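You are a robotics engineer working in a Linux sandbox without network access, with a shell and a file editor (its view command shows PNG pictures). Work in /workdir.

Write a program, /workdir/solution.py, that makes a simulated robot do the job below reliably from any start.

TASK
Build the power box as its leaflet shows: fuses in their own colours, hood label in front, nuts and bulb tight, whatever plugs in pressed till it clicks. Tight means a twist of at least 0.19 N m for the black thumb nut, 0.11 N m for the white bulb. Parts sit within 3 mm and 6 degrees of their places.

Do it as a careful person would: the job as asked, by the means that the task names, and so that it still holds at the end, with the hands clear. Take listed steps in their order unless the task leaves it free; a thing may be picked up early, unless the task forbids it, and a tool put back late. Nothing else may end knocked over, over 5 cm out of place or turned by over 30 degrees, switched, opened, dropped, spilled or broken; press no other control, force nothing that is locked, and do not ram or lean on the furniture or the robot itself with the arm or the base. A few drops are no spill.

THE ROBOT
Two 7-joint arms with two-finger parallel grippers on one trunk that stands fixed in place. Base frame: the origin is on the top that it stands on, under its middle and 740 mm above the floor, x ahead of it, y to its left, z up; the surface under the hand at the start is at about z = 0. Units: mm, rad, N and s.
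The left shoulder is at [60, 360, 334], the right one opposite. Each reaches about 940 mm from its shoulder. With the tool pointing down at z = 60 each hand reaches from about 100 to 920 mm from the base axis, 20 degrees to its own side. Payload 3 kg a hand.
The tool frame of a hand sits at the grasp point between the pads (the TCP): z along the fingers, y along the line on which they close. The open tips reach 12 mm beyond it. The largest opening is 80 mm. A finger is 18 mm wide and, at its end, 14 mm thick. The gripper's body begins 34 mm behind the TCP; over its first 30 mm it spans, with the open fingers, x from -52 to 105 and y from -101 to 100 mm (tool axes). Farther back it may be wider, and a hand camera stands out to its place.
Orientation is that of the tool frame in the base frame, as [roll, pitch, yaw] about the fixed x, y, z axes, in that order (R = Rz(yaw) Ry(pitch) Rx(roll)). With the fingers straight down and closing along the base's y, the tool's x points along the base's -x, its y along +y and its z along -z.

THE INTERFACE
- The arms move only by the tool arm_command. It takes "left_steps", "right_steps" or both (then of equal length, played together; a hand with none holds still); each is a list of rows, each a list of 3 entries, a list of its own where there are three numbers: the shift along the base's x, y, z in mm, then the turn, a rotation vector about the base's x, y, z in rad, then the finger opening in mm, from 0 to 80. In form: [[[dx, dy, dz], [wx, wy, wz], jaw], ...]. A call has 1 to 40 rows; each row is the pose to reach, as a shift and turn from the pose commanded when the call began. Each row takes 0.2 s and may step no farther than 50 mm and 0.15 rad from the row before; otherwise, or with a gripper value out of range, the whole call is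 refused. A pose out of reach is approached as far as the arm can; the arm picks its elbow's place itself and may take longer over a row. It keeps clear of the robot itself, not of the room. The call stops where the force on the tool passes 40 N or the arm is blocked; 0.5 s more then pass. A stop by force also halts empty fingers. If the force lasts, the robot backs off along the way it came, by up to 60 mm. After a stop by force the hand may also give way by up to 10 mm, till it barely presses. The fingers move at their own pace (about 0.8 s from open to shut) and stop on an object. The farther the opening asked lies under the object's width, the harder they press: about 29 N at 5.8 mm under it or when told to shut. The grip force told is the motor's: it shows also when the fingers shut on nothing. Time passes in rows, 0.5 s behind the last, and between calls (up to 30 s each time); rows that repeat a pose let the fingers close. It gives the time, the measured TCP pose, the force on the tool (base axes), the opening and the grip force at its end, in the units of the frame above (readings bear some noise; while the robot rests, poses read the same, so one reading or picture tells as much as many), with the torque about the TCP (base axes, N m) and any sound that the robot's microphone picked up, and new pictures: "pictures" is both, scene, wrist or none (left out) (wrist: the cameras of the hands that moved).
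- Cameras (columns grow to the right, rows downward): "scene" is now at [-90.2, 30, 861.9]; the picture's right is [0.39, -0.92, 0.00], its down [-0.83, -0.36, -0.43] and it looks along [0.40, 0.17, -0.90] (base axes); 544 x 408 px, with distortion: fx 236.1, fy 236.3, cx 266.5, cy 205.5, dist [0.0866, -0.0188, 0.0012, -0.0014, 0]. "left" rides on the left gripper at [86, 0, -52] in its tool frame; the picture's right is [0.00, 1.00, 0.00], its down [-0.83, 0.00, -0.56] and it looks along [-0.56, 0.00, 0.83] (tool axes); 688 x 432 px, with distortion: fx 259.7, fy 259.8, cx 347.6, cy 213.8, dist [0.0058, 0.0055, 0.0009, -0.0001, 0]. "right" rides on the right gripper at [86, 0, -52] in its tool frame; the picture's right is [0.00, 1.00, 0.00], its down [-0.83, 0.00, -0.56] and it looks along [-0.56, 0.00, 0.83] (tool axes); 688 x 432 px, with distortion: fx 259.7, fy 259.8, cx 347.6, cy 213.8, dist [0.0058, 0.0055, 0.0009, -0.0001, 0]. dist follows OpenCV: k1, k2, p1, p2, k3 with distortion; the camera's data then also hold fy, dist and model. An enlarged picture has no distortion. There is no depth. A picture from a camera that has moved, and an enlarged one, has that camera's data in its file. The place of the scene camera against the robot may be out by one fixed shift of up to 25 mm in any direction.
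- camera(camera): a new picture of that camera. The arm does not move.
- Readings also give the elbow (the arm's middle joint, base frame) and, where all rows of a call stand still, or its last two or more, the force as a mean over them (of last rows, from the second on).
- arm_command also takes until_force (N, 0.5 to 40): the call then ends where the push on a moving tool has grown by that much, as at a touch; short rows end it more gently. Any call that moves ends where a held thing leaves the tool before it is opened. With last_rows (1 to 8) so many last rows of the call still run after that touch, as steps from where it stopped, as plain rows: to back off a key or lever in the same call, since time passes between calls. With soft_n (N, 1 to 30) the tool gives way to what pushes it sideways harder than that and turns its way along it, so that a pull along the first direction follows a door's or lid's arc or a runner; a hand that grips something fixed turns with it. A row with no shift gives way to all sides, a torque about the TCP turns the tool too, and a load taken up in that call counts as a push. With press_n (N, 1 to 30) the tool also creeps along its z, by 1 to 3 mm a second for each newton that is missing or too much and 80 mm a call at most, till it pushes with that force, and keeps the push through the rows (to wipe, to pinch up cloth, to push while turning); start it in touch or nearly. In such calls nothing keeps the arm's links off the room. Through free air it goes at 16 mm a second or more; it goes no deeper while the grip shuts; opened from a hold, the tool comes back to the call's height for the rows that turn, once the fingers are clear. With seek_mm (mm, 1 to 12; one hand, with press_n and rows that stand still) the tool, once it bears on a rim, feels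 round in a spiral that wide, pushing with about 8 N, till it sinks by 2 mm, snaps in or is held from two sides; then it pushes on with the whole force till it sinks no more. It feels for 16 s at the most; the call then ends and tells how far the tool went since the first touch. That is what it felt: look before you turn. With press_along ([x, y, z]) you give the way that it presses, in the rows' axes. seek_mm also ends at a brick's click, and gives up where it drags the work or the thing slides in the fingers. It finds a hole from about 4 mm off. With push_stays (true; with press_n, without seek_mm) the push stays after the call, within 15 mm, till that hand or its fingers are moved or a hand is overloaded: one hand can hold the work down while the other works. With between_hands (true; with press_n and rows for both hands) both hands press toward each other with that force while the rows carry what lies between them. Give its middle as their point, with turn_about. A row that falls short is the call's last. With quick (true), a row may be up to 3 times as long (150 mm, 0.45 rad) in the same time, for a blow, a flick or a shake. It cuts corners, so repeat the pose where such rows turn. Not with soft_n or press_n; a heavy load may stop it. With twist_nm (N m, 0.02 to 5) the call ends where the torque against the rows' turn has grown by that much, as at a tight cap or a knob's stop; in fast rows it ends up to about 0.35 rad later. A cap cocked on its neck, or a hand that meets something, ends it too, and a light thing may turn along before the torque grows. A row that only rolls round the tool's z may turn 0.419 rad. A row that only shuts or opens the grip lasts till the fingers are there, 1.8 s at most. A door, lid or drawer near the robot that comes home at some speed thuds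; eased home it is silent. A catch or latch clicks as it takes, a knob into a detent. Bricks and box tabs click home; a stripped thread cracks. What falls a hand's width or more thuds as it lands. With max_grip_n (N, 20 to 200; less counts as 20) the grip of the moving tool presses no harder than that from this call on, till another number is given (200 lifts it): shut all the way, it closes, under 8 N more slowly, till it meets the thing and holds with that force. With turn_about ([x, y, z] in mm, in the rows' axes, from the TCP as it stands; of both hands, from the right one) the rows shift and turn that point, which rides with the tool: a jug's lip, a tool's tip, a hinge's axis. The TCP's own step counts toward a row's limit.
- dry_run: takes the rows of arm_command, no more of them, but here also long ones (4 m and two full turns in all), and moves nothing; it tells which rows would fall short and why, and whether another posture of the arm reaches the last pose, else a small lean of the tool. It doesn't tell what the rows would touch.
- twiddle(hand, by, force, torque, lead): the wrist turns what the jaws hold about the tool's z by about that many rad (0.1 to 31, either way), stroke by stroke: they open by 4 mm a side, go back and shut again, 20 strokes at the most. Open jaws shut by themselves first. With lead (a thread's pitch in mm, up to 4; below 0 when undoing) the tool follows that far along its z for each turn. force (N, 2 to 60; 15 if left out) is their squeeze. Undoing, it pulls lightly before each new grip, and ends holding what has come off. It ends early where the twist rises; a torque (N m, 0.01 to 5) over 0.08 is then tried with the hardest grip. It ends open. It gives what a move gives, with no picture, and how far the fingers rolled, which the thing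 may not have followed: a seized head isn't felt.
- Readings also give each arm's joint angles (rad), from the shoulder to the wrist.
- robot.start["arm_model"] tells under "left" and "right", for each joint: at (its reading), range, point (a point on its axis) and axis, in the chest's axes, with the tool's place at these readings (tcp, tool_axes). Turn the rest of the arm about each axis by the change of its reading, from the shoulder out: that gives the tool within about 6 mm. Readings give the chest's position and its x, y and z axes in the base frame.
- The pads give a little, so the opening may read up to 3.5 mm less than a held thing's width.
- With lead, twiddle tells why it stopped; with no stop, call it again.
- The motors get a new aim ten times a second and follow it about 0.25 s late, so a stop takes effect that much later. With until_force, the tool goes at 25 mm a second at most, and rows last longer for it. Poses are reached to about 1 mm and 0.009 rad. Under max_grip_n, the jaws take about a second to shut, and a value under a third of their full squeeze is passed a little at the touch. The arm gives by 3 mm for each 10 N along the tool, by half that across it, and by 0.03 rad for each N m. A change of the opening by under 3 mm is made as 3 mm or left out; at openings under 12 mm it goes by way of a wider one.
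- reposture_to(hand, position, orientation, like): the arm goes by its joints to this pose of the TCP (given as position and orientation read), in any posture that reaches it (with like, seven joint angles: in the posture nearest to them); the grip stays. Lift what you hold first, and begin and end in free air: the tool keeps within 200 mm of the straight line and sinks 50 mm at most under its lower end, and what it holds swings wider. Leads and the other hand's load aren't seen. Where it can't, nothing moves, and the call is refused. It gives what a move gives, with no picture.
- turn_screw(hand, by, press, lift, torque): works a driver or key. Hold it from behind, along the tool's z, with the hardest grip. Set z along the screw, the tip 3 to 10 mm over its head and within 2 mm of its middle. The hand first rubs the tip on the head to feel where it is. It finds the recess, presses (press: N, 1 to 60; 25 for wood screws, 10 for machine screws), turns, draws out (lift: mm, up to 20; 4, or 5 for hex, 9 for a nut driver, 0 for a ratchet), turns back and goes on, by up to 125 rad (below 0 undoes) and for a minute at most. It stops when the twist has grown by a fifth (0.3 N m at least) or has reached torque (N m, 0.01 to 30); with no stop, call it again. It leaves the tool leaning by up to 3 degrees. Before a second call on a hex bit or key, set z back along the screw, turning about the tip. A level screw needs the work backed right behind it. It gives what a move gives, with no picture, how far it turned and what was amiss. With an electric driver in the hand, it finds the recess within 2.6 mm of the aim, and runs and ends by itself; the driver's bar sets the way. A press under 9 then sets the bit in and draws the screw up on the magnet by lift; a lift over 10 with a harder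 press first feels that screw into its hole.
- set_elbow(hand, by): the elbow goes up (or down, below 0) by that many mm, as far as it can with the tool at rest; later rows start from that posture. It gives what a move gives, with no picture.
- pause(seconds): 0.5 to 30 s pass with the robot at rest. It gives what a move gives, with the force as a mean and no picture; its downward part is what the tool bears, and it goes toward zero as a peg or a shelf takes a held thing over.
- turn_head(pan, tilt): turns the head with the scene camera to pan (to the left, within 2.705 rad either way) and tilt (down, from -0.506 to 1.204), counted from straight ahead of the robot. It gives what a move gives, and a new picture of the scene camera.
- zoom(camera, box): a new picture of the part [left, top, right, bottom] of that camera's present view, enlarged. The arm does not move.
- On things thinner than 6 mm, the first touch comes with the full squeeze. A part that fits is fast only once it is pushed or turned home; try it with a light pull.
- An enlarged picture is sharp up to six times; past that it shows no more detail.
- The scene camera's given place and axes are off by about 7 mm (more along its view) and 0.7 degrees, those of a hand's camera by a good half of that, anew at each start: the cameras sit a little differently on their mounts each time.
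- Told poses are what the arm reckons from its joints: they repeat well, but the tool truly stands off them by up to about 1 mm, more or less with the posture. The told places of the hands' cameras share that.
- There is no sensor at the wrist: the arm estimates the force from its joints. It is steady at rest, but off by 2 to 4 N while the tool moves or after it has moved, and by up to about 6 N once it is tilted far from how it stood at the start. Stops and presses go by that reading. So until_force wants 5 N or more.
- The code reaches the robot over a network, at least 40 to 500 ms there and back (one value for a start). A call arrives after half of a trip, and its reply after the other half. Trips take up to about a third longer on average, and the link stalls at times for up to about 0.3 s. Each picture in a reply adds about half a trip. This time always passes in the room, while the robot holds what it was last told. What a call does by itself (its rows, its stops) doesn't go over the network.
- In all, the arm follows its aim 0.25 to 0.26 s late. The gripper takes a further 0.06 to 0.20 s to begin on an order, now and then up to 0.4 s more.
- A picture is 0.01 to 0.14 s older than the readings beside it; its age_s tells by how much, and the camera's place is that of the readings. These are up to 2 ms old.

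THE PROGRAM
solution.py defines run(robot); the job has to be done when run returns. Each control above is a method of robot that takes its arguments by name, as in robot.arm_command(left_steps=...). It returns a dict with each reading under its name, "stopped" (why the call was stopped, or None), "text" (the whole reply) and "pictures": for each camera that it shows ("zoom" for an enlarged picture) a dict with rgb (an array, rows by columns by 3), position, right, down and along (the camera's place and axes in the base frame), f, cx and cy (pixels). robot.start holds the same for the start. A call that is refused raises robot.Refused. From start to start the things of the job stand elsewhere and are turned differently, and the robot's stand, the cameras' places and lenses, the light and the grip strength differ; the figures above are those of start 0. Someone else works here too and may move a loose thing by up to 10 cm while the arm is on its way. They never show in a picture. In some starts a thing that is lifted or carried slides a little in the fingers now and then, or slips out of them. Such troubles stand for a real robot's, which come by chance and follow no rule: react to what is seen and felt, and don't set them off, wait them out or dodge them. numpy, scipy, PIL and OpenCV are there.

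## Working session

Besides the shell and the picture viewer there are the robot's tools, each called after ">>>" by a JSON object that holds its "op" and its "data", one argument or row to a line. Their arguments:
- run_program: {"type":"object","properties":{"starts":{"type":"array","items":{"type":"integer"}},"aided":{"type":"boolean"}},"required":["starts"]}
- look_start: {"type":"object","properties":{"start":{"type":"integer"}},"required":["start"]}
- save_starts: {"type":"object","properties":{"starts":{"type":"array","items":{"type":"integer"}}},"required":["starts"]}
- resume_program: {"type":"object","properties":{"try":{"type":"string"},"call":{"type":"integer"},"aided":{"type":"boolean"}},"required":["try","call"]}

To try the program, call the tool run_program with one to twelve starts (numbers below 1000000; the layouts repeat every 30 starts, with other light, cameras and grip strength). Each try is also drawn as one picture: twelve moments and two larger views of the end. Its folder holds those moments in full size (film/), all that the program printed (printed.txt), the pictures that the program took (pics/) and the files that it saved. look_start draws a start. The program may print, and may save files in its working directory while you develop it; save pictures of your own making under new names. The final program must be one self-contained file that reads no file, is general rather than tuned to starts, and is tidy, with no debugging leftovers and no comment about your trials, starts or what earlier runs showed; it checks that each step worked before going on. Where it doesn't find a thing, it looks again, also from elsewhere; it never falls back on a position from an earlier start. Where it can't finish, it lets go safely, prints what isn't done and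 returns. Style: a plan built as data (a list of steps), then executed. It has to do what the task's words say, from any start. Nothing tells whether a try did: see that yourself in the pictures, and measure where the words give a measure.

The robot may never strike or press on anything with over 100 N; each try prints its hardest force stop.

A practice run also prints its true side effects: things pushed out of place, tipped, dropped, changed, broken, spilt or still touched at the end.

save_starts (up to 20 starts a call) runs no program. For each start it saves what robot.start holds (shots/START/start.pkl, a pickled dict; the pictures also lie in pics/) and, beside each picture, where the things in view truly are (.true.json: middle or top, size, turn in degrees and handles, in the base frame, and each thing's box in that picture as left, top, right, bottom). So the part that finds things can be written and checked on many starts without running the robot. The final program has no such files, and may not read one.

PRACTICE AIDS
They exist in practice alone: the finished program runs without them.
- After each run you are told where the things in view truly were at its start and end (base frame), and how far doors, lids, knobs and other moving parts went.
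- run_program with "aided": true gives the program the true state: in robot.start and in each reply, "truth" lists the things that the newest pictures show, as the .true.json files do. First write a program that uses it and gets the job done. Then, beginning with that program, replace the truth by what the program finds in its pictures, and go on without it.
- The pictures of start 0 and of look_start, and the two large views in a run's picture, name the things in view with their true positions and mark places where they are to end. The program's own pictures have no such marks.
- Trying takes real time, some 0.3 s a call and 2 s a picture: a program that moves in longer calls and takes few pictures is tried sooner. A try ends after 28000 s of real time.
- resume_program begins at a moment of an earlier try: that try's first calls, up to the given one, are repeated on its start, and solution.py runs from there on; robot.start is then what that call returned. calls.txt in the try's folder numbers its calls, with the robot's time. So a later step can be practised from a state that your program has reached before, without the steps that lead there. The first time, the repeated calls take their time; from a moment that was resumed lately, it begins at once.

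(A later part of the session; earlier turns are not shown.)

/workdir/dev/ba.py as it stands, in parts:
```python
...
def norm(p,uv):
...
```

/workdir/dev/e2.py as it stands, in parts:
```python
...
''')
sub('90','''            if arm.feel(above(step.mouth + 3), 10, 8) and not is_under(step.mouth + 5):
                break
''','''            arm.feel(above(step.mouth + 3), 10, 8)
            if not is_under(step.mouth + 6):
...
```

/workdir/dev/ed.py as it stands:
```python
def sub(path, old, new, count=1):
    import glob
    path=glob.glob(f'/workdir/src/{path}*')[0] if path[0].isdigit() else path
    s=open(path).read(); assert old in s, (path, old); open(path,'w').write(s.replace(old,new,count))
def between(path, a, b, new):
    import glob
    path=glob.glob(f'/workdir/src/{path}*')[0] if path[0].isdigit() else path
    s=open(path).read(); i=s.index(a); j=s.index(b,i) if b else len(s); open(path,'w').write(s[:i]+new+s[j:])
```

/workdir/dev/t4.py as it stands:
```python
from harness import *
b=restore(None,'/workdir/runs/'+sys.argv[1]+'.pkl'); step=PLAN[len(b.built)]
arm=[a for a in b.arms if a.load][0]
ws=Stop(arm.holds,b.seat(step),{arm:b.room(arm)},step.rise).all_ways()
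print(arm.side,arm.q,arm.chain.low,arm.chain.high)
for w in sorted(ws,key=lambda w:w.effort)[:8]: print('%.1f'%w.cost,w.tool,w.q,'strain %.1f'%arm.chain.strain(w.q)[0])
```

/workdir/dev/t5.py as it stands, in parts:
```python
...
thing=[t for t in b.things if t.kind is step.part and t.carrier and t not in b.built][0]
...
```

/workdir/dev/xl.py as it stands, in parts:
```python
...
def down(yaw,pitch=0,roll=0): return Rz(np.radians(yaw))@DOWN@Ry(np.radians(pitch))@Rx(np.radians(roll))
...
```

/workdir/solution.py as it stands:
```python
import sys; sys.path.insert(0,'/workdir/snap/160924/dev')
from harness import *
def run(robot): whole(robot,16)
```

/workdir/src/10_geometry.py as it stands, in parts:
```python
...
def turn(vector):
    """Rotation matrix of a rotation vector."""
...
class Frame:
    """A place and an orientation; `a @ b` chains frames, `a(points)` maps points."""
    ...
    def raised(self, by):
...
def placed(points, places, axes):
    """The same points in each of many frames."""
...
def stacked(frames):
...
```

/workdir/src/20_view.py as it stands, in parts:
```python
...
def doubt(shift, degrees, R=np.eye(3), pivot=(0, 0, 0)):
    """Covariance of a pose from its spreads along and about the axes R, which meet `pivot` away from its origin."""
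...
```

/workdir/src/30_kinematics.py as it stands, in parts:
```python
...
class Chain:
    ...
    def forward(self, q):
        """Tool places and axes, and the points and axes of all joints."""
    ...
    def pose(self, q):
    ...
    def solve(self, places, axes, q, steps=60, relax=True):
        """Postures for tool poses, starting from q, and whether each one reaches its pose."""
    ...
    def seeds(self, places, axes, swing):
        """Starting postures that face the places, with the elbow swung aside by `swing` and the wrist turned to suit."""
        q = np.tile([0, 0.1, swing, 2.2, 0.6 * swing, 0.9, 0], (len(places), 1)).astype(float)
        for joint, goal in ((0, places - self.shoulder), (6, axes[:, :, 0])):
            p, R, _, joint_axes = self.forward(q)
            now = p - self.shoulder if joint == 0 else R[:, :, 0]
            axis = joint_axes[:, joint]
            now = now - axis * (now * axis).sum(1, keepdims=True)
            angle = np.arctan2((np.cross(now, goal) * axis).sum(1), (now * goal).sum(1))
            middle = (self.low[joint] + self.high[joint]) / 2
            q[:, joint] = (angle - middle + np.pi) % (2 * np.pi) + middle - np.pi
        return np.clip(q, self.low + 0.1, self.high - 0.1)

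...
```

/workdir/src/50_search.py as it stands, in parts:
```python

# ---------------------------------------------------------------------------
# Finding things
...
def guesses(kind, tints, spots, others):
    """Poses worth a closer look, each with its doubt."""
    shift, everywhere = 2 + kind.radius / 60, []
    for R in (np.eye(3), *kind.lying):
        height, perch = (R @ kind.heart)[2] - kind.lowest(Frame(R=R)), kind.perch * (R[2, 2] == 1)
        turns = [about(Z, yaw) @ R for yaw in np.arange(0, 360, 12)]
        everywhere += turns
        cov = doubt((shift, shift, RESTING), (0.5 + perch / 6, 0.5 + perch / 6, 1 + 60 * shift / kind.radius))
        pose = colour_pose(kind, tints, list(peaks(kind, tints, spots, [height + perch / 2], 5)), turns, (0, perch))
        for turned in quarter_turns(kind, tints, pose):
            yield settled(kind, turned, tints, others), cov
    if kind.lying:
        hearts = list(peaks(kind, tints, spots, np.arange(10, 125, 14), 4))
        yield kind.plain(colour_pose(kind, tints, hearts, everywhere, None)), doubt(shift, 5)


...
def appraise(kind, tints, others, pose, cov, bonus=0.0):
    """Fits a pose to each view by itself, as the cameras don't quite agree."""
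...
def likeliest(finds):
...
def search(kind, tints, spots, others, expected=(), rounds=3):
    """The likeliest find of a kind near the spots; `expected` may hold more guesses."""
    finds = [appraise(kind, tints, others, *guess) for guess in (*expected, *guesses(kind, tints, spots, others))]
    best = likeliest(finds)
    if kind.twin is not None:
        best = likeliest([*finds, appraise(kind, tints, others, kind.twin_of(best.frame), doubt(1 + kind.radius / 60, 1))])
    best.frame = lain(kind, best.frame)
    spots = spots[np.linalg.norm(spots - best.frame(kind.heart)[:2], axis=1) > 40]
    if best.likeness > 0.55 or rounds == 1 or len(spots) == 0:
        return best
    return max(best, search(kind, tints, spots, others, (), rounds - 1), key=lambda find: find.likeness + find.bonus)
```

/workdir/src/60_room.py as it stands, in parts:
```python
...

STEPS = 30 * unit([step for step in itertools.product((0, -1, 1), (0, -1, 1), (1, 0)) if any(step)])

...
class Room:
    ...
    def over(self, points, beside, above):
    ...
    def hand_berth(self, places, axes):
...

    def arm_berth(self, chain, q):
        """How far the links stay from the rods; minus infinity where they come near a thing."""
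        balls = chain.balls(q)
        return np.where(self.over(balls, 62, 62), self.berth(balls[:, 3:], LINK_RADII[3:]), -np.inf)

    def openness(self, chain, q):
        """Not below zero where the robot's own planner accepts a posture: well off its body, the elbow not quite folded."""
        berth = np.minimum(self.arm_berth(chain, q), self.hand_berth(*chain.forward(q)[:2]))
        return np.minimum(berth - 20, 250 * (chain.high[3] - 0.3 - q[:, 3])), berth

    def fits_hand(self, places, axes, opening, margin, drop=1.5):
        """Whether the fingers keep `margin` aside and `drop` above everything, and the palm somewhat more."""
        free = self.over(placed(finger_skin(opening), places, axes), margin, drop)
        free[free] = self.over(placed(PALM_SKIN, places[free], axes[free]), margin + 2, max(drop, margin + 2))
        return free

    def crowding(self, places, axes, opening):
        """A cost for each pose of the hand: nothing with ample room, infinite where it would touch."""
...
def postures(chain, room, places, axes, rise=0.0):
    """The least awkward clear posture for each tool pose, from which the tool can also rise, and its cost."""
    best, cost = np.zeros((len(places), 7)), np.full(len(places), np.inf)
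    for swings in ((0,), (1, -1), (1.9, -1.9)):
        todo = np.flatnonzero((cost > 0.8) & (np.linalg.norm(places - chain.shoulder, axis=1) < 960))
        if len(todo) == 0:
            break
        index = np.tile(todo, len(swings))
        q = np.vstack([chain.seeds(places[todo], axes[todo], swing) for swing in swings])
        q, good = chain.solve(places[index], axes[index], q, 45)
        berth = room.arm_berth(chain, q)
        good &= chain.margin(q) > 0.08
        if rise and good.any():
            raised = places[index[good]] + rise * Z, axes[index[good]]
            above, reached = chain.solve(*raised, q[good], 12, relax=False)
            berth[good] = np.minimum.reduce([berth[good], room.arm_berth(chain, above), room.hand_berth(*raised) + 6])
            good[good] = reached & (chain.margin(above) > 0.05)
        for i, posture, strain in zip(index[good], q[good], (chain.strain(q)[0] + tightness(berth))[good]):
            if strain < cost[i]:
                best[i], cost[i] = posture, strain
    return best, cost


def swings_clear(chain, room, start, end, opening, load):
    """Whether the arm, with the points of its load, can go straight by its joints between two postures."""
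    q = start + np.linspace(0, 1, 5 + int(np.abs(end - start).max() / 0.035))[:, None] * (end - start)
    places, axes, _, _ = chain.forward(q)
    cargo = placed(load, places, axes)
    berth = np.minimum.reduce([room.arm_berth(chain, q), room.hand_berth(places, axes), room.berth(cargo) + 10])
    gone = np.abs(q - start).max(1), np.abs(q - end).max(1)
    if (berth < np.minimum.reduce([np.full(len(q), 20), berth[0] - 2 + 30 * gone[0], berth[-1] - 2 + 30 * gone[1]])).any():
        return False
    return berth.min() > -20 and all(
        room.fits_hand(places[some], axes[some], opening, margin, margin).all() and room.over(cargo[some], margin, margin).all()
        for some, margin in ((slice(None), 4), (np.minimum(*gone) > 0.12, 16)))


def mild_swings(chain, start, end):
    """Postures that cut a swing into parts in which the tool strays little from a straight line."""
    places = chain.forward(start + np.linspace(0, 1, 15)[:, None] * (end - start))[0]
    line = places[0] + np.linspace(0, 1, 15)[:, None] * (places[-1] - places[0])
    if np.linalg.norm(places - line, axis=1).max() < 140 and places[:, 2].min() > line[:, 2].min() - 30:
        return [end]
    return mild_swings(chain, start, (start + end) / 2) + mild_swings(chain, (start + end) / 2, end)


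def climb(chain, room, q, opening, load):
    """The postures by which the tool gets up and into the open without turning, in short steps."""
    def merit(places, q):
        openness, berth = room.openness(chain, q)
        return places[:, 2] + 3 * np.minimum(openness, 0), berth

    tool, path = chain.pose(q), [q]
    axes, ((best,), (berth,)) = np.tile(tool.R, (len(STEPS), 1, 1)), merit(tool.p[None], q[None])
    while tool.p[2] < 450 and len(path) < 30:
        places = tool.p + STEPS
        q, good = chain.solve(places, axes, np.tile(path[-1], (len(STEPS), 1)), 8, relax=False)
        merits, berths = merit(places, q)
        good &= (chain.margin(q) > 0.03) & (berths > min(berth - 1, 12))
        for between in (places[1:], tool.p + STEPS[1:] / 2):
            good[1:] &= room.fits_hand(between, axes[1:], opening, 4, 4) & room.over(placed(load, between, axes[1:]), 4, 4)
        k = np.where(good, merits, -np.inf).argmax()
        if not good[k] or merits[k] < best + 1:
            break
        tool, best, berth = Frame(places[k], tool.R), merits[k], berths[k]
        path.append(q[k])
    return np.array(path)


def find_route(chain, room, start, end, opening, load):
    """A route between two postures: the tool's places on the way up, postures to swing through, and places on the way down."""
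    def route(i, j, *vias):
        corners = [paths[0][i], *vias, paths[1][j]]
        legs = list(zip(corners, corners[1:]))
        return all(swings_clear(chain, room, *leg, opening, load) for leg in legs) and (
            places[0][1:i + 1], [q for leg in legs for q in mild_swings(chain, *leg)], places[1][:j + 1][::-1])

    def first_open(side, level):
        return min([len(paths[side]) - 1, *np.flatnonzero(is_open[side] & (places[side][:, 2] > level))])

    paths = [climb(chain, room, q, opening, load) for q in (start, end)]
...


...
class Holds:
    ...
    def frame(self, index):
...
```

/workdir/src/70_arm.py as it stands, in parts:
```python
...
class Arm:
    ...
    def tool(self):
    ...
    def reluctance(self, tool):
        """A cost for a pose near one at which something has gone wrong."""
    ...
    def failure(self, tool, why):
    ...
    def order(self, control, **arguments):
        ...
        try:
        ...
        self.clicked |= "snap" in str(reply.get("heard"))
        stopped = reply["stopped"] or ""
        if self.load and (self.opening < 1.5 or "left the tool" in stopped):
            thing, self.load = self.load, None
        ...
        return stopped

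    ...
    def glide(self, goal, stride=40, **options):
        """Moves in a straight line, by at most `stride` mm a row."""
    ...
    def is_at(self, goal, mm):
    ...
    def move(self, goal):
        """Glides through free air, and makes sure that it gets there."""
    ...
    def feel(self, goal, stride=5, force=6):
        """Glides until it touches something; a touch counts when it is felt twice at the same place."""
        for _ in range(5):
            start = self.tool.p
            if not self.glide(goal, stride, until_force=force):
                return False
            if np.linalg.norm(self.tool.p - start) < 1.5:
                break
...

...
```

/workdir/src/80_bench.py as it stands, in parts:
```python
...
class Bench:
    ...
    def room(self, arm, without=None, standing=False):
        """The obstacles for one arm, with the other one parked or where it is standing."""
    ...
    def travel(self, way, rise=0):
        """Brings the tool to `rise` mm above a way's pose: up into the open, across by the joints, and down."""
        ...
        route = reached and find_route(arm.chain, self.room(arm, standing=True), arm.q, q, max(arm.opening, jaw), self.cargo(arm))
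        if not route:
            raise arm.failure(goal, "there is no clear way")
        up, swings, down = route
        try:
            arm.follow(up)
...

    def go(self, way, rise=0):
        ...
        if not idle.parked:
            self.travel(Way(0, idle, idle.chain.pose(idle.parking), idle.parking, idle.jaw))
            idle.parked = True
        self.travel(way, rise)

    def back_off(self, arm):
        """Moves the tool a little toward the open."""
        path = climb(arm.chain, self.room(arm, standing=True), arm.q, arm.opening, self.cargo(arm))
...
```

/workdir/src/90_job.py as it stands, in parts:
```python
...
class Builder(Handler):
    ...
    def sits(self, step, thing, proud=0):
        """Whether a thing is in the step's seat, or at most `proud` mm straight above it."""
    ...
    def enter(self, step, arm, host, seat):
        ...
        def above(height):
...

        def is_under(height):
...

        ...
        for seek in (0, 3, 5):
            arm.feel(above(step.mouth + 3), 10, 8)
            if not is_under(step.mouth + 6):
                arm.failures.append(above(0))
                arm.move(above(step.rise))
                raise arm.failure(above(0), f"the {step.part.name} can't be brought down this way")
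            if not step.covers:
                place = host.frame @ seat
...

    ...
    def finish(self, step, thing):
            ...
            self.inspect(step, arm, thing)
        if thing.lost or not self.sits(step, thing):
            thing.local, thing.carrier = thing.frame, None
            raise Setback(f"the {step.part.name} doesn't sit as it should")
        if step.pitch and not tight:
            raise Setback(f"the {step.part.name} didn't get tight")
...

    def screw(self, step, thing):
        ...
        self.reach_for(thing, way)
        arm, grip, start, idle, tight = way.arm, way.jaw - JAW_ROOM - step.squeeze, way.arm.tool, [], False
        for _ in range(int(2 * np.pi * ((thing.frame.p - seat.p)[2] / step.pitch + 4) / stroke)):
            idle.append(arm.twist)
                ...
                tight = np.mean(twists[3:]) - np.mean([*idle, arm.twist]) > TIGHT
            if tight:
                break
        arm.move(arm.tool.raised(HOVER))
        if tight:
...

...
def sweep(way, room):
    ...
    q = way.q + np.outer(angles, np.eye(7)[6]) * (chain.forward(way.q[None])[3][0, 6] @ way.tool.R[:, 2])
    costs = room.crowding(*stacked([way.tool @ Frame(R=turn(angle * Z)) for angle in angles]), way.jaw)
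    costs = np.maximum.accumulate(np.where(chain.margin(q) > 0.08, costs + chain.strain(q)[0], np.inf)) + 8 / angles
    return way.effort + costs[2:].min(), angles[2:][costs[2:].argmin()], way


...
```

View /workdir/dev/v/a.png

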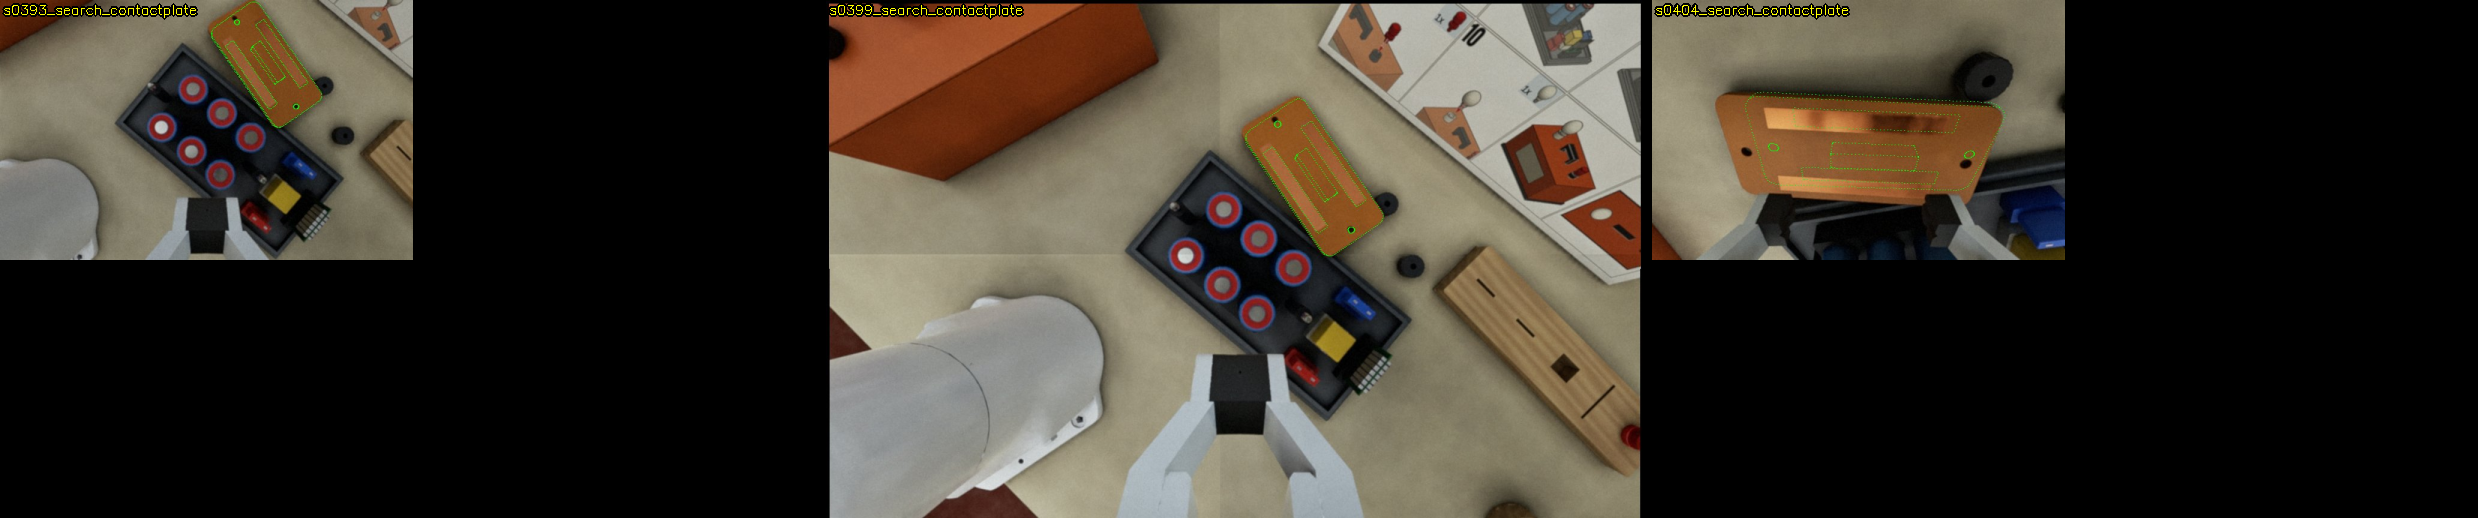

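```bash
cd /workdir && cat > dev/e6.py <<'EOF'
from ed import *
between('60','''    def arm_berth(''','''    def fits_hand''','''    def arm_berth(self, chain, q):
        """How far the links stay from the rods, and from folding up; minus infinity where they come near a thing."""
        balls, folding = chain.balls(q), 120 * (chain.high[3] - 0.14 - q[:, 3])
        return np.where(self.over(balls, 62, 62), np.minimum(self.berth(balls[:, 3:], LINK_RADII[3:]), folding), -np.inf)

    def whole_berth(self, chain, q):
        return np.minimum(self.arm_berth(chain, q), self.hand_berth(*chain.forward(q)[:2]))

    def fits_load(self, places, axes, opening, load, margin):
        """Whether the hand and the points of its load keep a margin from everything."""
        return self.fits_hand(places, axes, opening, margin, margin) & self.over(placed(load, places, axes), margin, margin)

''')
sub('60','''STEPS = 30''','''OPEN = 20  # The berth from its own body that the robot's planner asks for.
STEPS = 30''')
sub('60','''    for swings in ((0,), (1, -1), (1.9, -1.9)):
        todo = np.flatnonzero((cost > 0.8) & (np.linalg.norm(places - chain.shoulder, axis=1) < 960))
        if len(todo) == 0:
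            break
''','''    todo = np.flatnonzero(np.linalg.norm(places - chain.shoulder, axis=1) < 960)
    for swings, relax, enough in (((0,), True, 0.8), ((1, -1), True, 0.8), ((1.9, -1.9), True, 2.5), ((1.5, -1.5), False, 0)):
        if len(todo) == 0:
            break
''')
sub('60','q, good = chain.solve(places[index], axes[index], q, 45)','q, good = chain.solve(places[index], axes[index], q, 45, relax)')
sub('60','''                best[i], cost[i] = posture, strain
''','''                best[i], cost[i] = posture, strain
        todo = todo[cost[todo] > enough]
''')
sub('30','[0, 0.1, swing, 2.2, 0.6 * swing, 0.9, 0]','[0, 0.1 + 0.6 * abs(swing), swing, 2.2, -0.8 * swing, 0.9, 0]')
between('60','''    places, axes, _, _ = chain.forward(q)
    cargo''','''def mild_swings''','''    places, axes, _, _ = chain.forward(q)
    berth = np.minimum(room.whole_berth(chain, q), room.berth(placed(load, places, axes)) + 10)
    gone = np.abs(q - start).max(1), np.abs(q - end).max(1)
    if (berth < np.minimum.reduce([np.full(len(q), OPEN), berth[0] - 2 + 30 * gone[0], berth[-1] - 2 + 30 * gone[1]])).any():
        return False
    return berth.min() > -20 and all(room.fits_load(places[some], axes[some], opening, load, margin).all()
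                                     for some, margin in ((slice(None), 4), (np.minimum(*gone) > 0.12, 16)))


''')
sub('60','''        openness, berth = room.openness(chain, q)
        return places[:, 2] + 3 * np.minimum(openness, 0), berth
''','''        berth = room.whole_berth(chain, q)
        return places[:, 2] + 3 * np.minimum(berth - OPEN, 0), berth
''')
sub('60','(chain.margin(q) > 0.03) & (berths','(chain.margin(q) > min(0.03, chain.margin(path[-1]) - 0.01)) & (berths')
sub('60','room.fits_hand(between, axes[1:], opening, 4, 4) & room.over(placed(load, between, axes[1:]), 4, 4)','room.fits_load(between, axes[1:], opening, load, 4)')
between('60','''def find_route(''','''# ------''','''def branch_pairs(chain, room, trees, opening, load):
    """Yields pairs of branches, one of each of two trees of postures, while the trees grow toward each other at random."""
    yield from list(zip(*trees))
    rng = np.random.default_rng(0)
    for side in [0, 1] * 300:
        stem, aim = (tree[rng.integers(len(tree))] for tree in (trees[side], trees[1 - side]))
        q = stem[-1] + rng.uniform(0, 0.5) * (aim[-1] - stem[-1]) + rng.normal(0, 0.3, (1, 7))
        if (chain.margin(q) > 0.1 and room.whole_berth(chain, q) > OPEN + 5 and room.fits_load(*chain.forward(q)[:2], opening, load, 30)
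                and swings_clear(chain, room, stem[-1], q[0], opening, load)):
            trees[side].append([*stem, q[0]])
            yield (trees[side][-1], min(trees[1 - side], key=lambda branch: np.abs(branch[-1] - q).sum()))[::1 - 2 * side]


def find_route(chain, room, start, end, opening, load):
    """A route between two postures: the tool's places on the way up, postures to swing through, and places on the way down.

    Each branch that leads out from an end begins with the number of climbing steps before it."""
    def first_open(side, level):
        return min([len(paths[side]) - 1, *np.flatnonzero(is_open[side] & (places[side][:, 2] > level))])

    paths = [climb(chain, room, q, opening, load) for q in (start, end)]
    places, is_open = [chain.forward(path)[0] for path in paths], [room.whole_berth(chain, path) >= OPEN for path in paths]
    steps = sorted({(first_open(0, level), first_open(1, level)) for level in range(0, 480, 30)})
    trees = [[[k, path[k]] for k in counts] for path, counts in zip(paths, zip(*steps))]
    for (i, *out), (j, *back) in branch_pairs(chain, room, trees, opening, load):
        if swings_clear(chain, room, out[-1], back[-1], opening, load):
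            corners = out + back[::-1]
            for k in range(len(corners) - 2, 0, -1):
                if swings_clear(chain, room, corners[k - 1], corners[k + 1], opening, load):
                    del corners[k]
            return places[0][1:i + 1], [q for leg in zip(corners, corners[1:]) for q in mild_swings(chain, *leg)], places[1][j::-1]


''')
sub('70','''        stopped = reply["stopped"] or ""
''','''        if "out of reach" in reply["text"]:
            self.failures.append(self.tool)
        stopped = reply["stopped"] or ""
''')
sub('70','''        """Glides until it touches something; a touch counts when it is felt twice at the same place."""
        for _ in range(5):
            start = self.tool.p
            if not self.glide(goal, stride, until_force=force):
                return False
''','''        """Glides until it touches something, and tells whether it did; a touch counts when it is felt twice at the same place."""
        for _ in range(5):
            start = self.tool.p
            if not self.glide(goal, stride, until_force=force):
                if self.is_at(goal, 3):
                    return False
                raise self.failure(goal, "the arm didn't get where it was sent")
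''')
sub('80','''        if not route:
            raise''','''        if not route:
            if arm.tool.p[2] < 250:
                arm.glide(arm.tool.raised(40))
            raise''')
sub('80','''            self.travel(Way(0, idle, idle.chain.pose(idle.parking), idle.parking, idle.jaw))
            idle.parked = True
''','''            try:
                self.travel(Way(0, idle, idle.chain.pose(idle.parking), idle.parking, idle.jaw))
            except Setback:
                raise way.arm.failure(way.tool, "the other arm can't make room") from None
            idle.parked = True
''')
sub('90','''            arm.feel(above(step.mouth + 3), 10, 8)
            if not is_under(step.mouth + 6):
                arm.failures.append(above(0))
                arm.move(above(step.rise))
                raise arm.failure(above(0), f"the {step.part.name} can't be brought down this way")
''','''            if arm.feel(above(step.mouth + 3), 10, 8) and not is_under(step.mouth + 5):
                break
''')
sub('90','''        if thing.lost or not self.sits(step, thing):
            thing.local, thing.carrier = thing.frame, None
''','''        if thing.lost or not self.sits(step, thing):
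            if not step.pitch:
                thing.local, thing.carrier = thing.frame, None
''')
sub('90','''start, idle, tight = way.arm, way.jaw - JAW_ROOM - step.squeeze, way.arm.tool, [], False
''','''start = way.arm, way.jaw - JAW_ROOM - step.squeeze, way.arm.tool
        idle, tight, failures = [], False, len(arm.failures)
''')
sub('90','''            if tight:
                break
        arm.move''','''            if tight or len(arm.failures) > failures:
                break
        arm.move''')
sub('90','''    costs = room.crowding(*stacked([way.tool @ Frame(R=turn(angle * Z)) for angle in angles]), way.jaw)
''','''    tools = [way.tool @ Frame(R=turn(angle * Z)) for angle in angles]
    costs = room.crowding(*stacked(tools), way.jaw) + [way.arm.reluctance(tool) for tool in tools]
''')
sub('50','''    if kind.lying:
        hearts''','''    if kind.grips:
        hearts''')
sub('50','''    best.frame = lain''','''    if kind.grips and best.support < 0.55:
        best = likeliest([best, appraise(kind, tints, others, best.frame, doubt(4, 5, pivot=best.frame.R @ kind.middle))])
    best.frame = lain''')
EOF
cd dev && python e6.py && grep -n "openness" ../src/*.py; python t5.py 042_start123/state_0416; python t4.py 042_start140/state_0208;  sed -n 1,25p tplan.py; sed -n 1,30p tsearch.py
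```

```text
right 7.7 2.2 stroke 105 yaw 59 [ 0.84  1.34  1.07  0.92 -1.07  1.34 -2.53] arm 10 hand 29
right 8.4 2.1 stroke 90 yaw 44 [ 0.84  1.34  1.07  0.92 -1.07  1.34 -2.27] arm 10 hand 43
right 10.8 6.0 stroke 135 yaw 89 [ 0.84  1.34  1.07  0.92 -1.07  1.33 -3.06] arm 10 hand 4
right 11.2 2.2 stroke 165 yaw -1 [ 0.84  1.34  1.07  0.92 -1.07  1.33 -1.49] arm 10 hand 43
right 11.3 2.2 stroke 165 yaw -31 [ 0.84  1.34  1.07  0.92 -1.07  1.33 -0.96] arm 10 hand 38
right 12.7 2.8 stroke 90 yaw -106 [ 0.84  1.34  1.07  0.92 -1.07  1.34  0.35] arm 10 hand 14
right 13.6 4.6 stroke 165 yaw 119 [ 0.82  1.39  1.16  0.91 -1.17  1.37 -3.57] arm 12 hand 8
right 14.8 2.3 stroke 60 yaw -136 [ 0.84  1.34  1.07  0.92 -1.07  1.34  0.87] arm 10 hand 26
right 15.2 6.0 stroke 105 yaw -91 [ 0.84  1.34  1.07  0.92 -1.07  1.33  0.08] arm 10 hand 4
right 18.4 3.3 stroke 45 yaw -151 [ 0.84  1.34  1.07  0.92 -1.07  1.34  1.13] arm 10 hand 11
right inf 6.0 stroke 45 yaw -166 [ 0.84  1.34  1.07  0.92 -1.07  1.33  1.39] arm 10 hand 4
[array([-2.6 ,  0.05,  0.  ,  1.85,  0.  ,  1.25,  0.  ]), array([-2.2 ,  0.05,  0.  ,  1.85,  0.  ,  1.25,  0.  ])]
left [ 0.8   0.46  0.39  2.12 -0.29  0.62 -3.33] [-2.86 -1.73 -2.86  0.1  -2.86 -0.58 -3.65] [2.86 1.73 2.86 3.04 2.86 3.12 2.08]
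8.0 [284.1 136.8  73.8] [ 72.9  -0.2 180. ] [-0.99  0.84  1.39  2.83 -1.46  0.83 -0.14] strain 1.1
10.0 [284.2 136.6  73.8] [ 57.9  -0.2 180. ] [-0.99  0.84  1.39  2.83 -1.47  0.83 -0.4 ] strain 1.1
10.0 [284.  137.   73.8] [ 87.9  -0.2 180. ] [-0.99  0.84  1.39  2.83 -1.46  0.83  0.12] strain 1.1
10.0 [283.5 137.2  73.8] [ 117.9   -0.2 -180. ] [-1.    0.84  1.39  2.83 -1.46  0.83  0.64] strain 1.2
10.4 [282.7 135.7  73.8] [-107.1   -0.4 -179.9] [-1.    0.84  1.39  2.83 -1.47  0.82 -3.28] strain 1.2
11.0 [283.8 137.1  73.8] [ 102.9   -0.2 -180. ] [-1.    0.84  1.39  2.83 -1.46  0.83  0.38] strain 1.1
"""offline: direct transfers for all layouts"""
from harness import *
import time
class Fake:
    Refused=Exception
    def __init__(s,lay): s.start=pickle.load(open(f'/workdir/shots/{lay}/start.pkl','rb'))
def bench(lay,cls=None):
    b=(cls or Bench)(Fake(lay)); out,items=pickle.load(open(f'/workdir/dev/lay/{lay}.pkl','rb'))
    b.things=[Thing(KN[k],Frame(p,R)) for k,p,R in items]; return b,out
if __name__=='__main__':
    for lay in map(int,sys.argv[1:]):
        b,out=bench(lay); ch=b.first(CHASSIS); hood=b.first(HOOD); t0=time.time(); txt=[]
        steps=[(CELL,ch,flat(x,y,14)) for x,y in WELLS]+[(RED_FUSE,ch,flat(78,-42,18)),(BLUE_FUSE,ch,flat(78,42,18)),(RELAY,ch,flat(78,0,18)),(BOARD,ch,flat(119.1,0,14)),(PLATE,ch,flat(-40,0,82)),
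          (NUT,ch,flat(-112,0,88)),(NUT,ch,flat(32,0,88)),(HOOD,ch,flat(0,0,14)),(PLUG,hood,flat(92,0,107)),(BULB,hood,flat(-92,0,108))]
        for k,host,seat in steps:
            rise=max(50,host.kind.shape.corners[:,2].max()+15-seat.p[2]); best=None
            for t in [t for t in b.things if t.kind is k and t.carrier is None]:
                tr=plan_transfer(k,t.frame,host.frame@seat,b.rooms(t),rise)
                if best is None or tr.cost<best[0].cost: best=(tr,t)
                if tr.cost<3: break
            tr,t=best; s='%s%.0f%s'%(k.name[:2],min(tr.cost,99),tr.take.arm.side[0].upper() if tr.take else '')
            if k in(NUT,BULB):
                w=Stop(k.holds[0],host.frame@seat,b.rooms(t)).all_ways(); s+='(%d/%d)'%tuple(sum(x.arm is a and x.cost<3 for x in w) for a in b.arms)
            txt.append(s); t.put(host.frame@seat,host)
        print(lay,'%.0fs'%(time.time()-t0),' '.join(txt),'ch %d,%d'%tuple(ch.frame.p[:2]),flush=True)
from pano import *
import time
ORDER=[HOOD,CHASSIS,LEAFLET,PLATE,RACK]+[CELL]*6+[BULB,STAND,RELAY,BOARD,PLUG,RED_FUSE,BLUE_FUSE,NUT,NUT]
def go(d,extra=False):
    s=int(d.split('start')[1]); V=panos(d); t0=time.time()
    tints=[Tints(v,table_colour(v)) for v in V]; out=table_outline(tints)
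    for t in tints: t.explain(MOUNTS.solids+COLUMNS,Frame())
    spots=np.mgrid[-60:800:6,-1000:1000:6].reshape(2,-1).T; spots=spots[within(out,spots)]
    found=[]; T=truth(s); txt=[]
    for k in ORDER+([CELL,NUT,PLUG,RED_FUSE,BLUE_FUSE,BULB,BOARD,RELAY,STAND] if extra else []):
        if k is PLATE:
            for t in tints: t.confine(out)
        fd=search(k,tints,spots[within(out,spots,60 if k is LEAFLET else 15)],[(a.shape,b) for a,b in found],rounds=3 if len(found)<len(ORDER) else 1); f,sc=fd.frame,fd.likeness
        if len(found)>=len(ORDER):
            if sc>.3: txt.append('x%s %.2f@%d,%d'%(k.name[:5],sc,*f.p[:2]))
            continue
        found.append((k,f)); os.makedirs('lay',exist_ok=True); pickle.dump((out,[(k.name,f.p,f.R) for k,f in found]),open(f'lay/{s%30}.pkl','wb'))
        for t in tints: t.explain(k.solids,f)
        c=[t for t in T if kind_of(t['name']) is k]; e=''
        if c and not(k is CELL and len(c)<6 and min(np.linalg.norm(t['centre']-f(k.middle)) for t in c)>40):
            t=min(c,key=lambda t:np.linalg.norm(t['centre']-f(k.middle))); d_=np.linalg.norm(t['centre']-f(k.middle)); tl=angle_between(f.R[:,2],Z)
            dy=(f.yaw-t['yaw']+180/k.symmetry)%(360/k.symmetry)-180/k.symmetry if k is not RELAY and k.symmetry<24 and tl<30 else 0
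            if d_>7 or abs(tl-t['tilt'])>7 or abs(dy)>5: e='!(%.0fmm tilt %.0f/%.0f yaw %.0f)'%(d_,tl,t['tilt'],dy)
        txt.append('%s%d%s'%(k.name[:2],100*sc,e)+('@%d,%d,%d'%(*f.p[:2],f.yaw) if k is LEAFLET else ''))
    print(s,'%.0fs'%(time.time()-t0),' '.join(txt),flush=True)
    return V,found
if __name__=='__main__':
    ims=[]
    for d in sys.argv[1:]:
        V,found=go(glob.glob('/workdir/runs/0[0-2]*_start'+d+'/pano.pkl')[-1][:-9],False); ims+=[draw(v,[(k.shape,f) for k,f in found])[50:1150] for v in V]
```

```bash
cd /workdir; ls; ls src dev; wc -l src/*; cat dev/build.sh; cat dev/go.sh
```

```text
dev
pics
runs
shots
snap
solution.py
src
start0
dev:
__pycache__
ba.py
build.sh
ch.json
colstat.py
core.py
ctx.sh
dbg.py
e1.py
e2.py
e3.py
e4.py
e5.py
e6.py
ed.py
exp_parts.py
fingerC.npy
fitc.pkl
fitc.py
fitd.py
go.sh
harness.py
he.json
lab.py
lay
log.txt
m_ch.py
m_f.py
m_f2.py
m_he.py
m_parts.py
mont.py
o1.txt
o2.txt
ortho.py
pano.py
pfit.py
pic.py
plan1.py
pr.py
probe.py
rp.npy
selfc.pkl
selfc.py
selfc2.py
selfc3.pkl
selfc3.py
stat.py
t.py
t1.py
t2.py
t3.py
t4.py
t5.py
t6.py
t7.py
tags.py
tplan.py
tr.py
tri.py
tsearch.py
v
xl.py

src:
10_geometry.py
20_view.py
30_kinematics.py
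40_parts.py
50_search.py
60_room.py
70_arm.py
80_bench.py
85_lookout.py
90_job.py
   252 src/10_geometry.py
   185 src/20_view.py
    86 src/30_kinematics.py
   235 src/40_parts.py
   248 src/50_search.py
   374 src/60_room.py
   270 src/70_arm.py
   137 src/80_bench.py
   167 src/85_lookout.py
   502 src/90_job.py
  2456 total
#!/bin/bash
cat /workdir/src/*.py > /workdir/solution.py && python -m pyflakes /workdir/solution.py 2>/dev/null; python -c "import ast;ast.parse(open('/workdir/solution.py').read())" && wc /workdir/solution.py
#!/bin/bash
# go.sh [state file] [stop] : snapshots src+dev and writes the dev solution.py
S=/workdir/snap/$(date +%H%M%S); mkdir -p $S/dev $S/src; cp /workdir/src/*.py $S/src; cp /workdir/dev/{core,harness,tr,mont}.py $S/dev
if [ -z "$1" -o "$1" = - ]; then B="whole(robot,${2:-16})"; else B="resume(robot,'/workdir/$1',${2:-16})"; fi
cat > /workdir/solution.py <<F
import sys; sys.path.insert(0,'$S/dev')
from harness import *
def run(robot): $B
F
```

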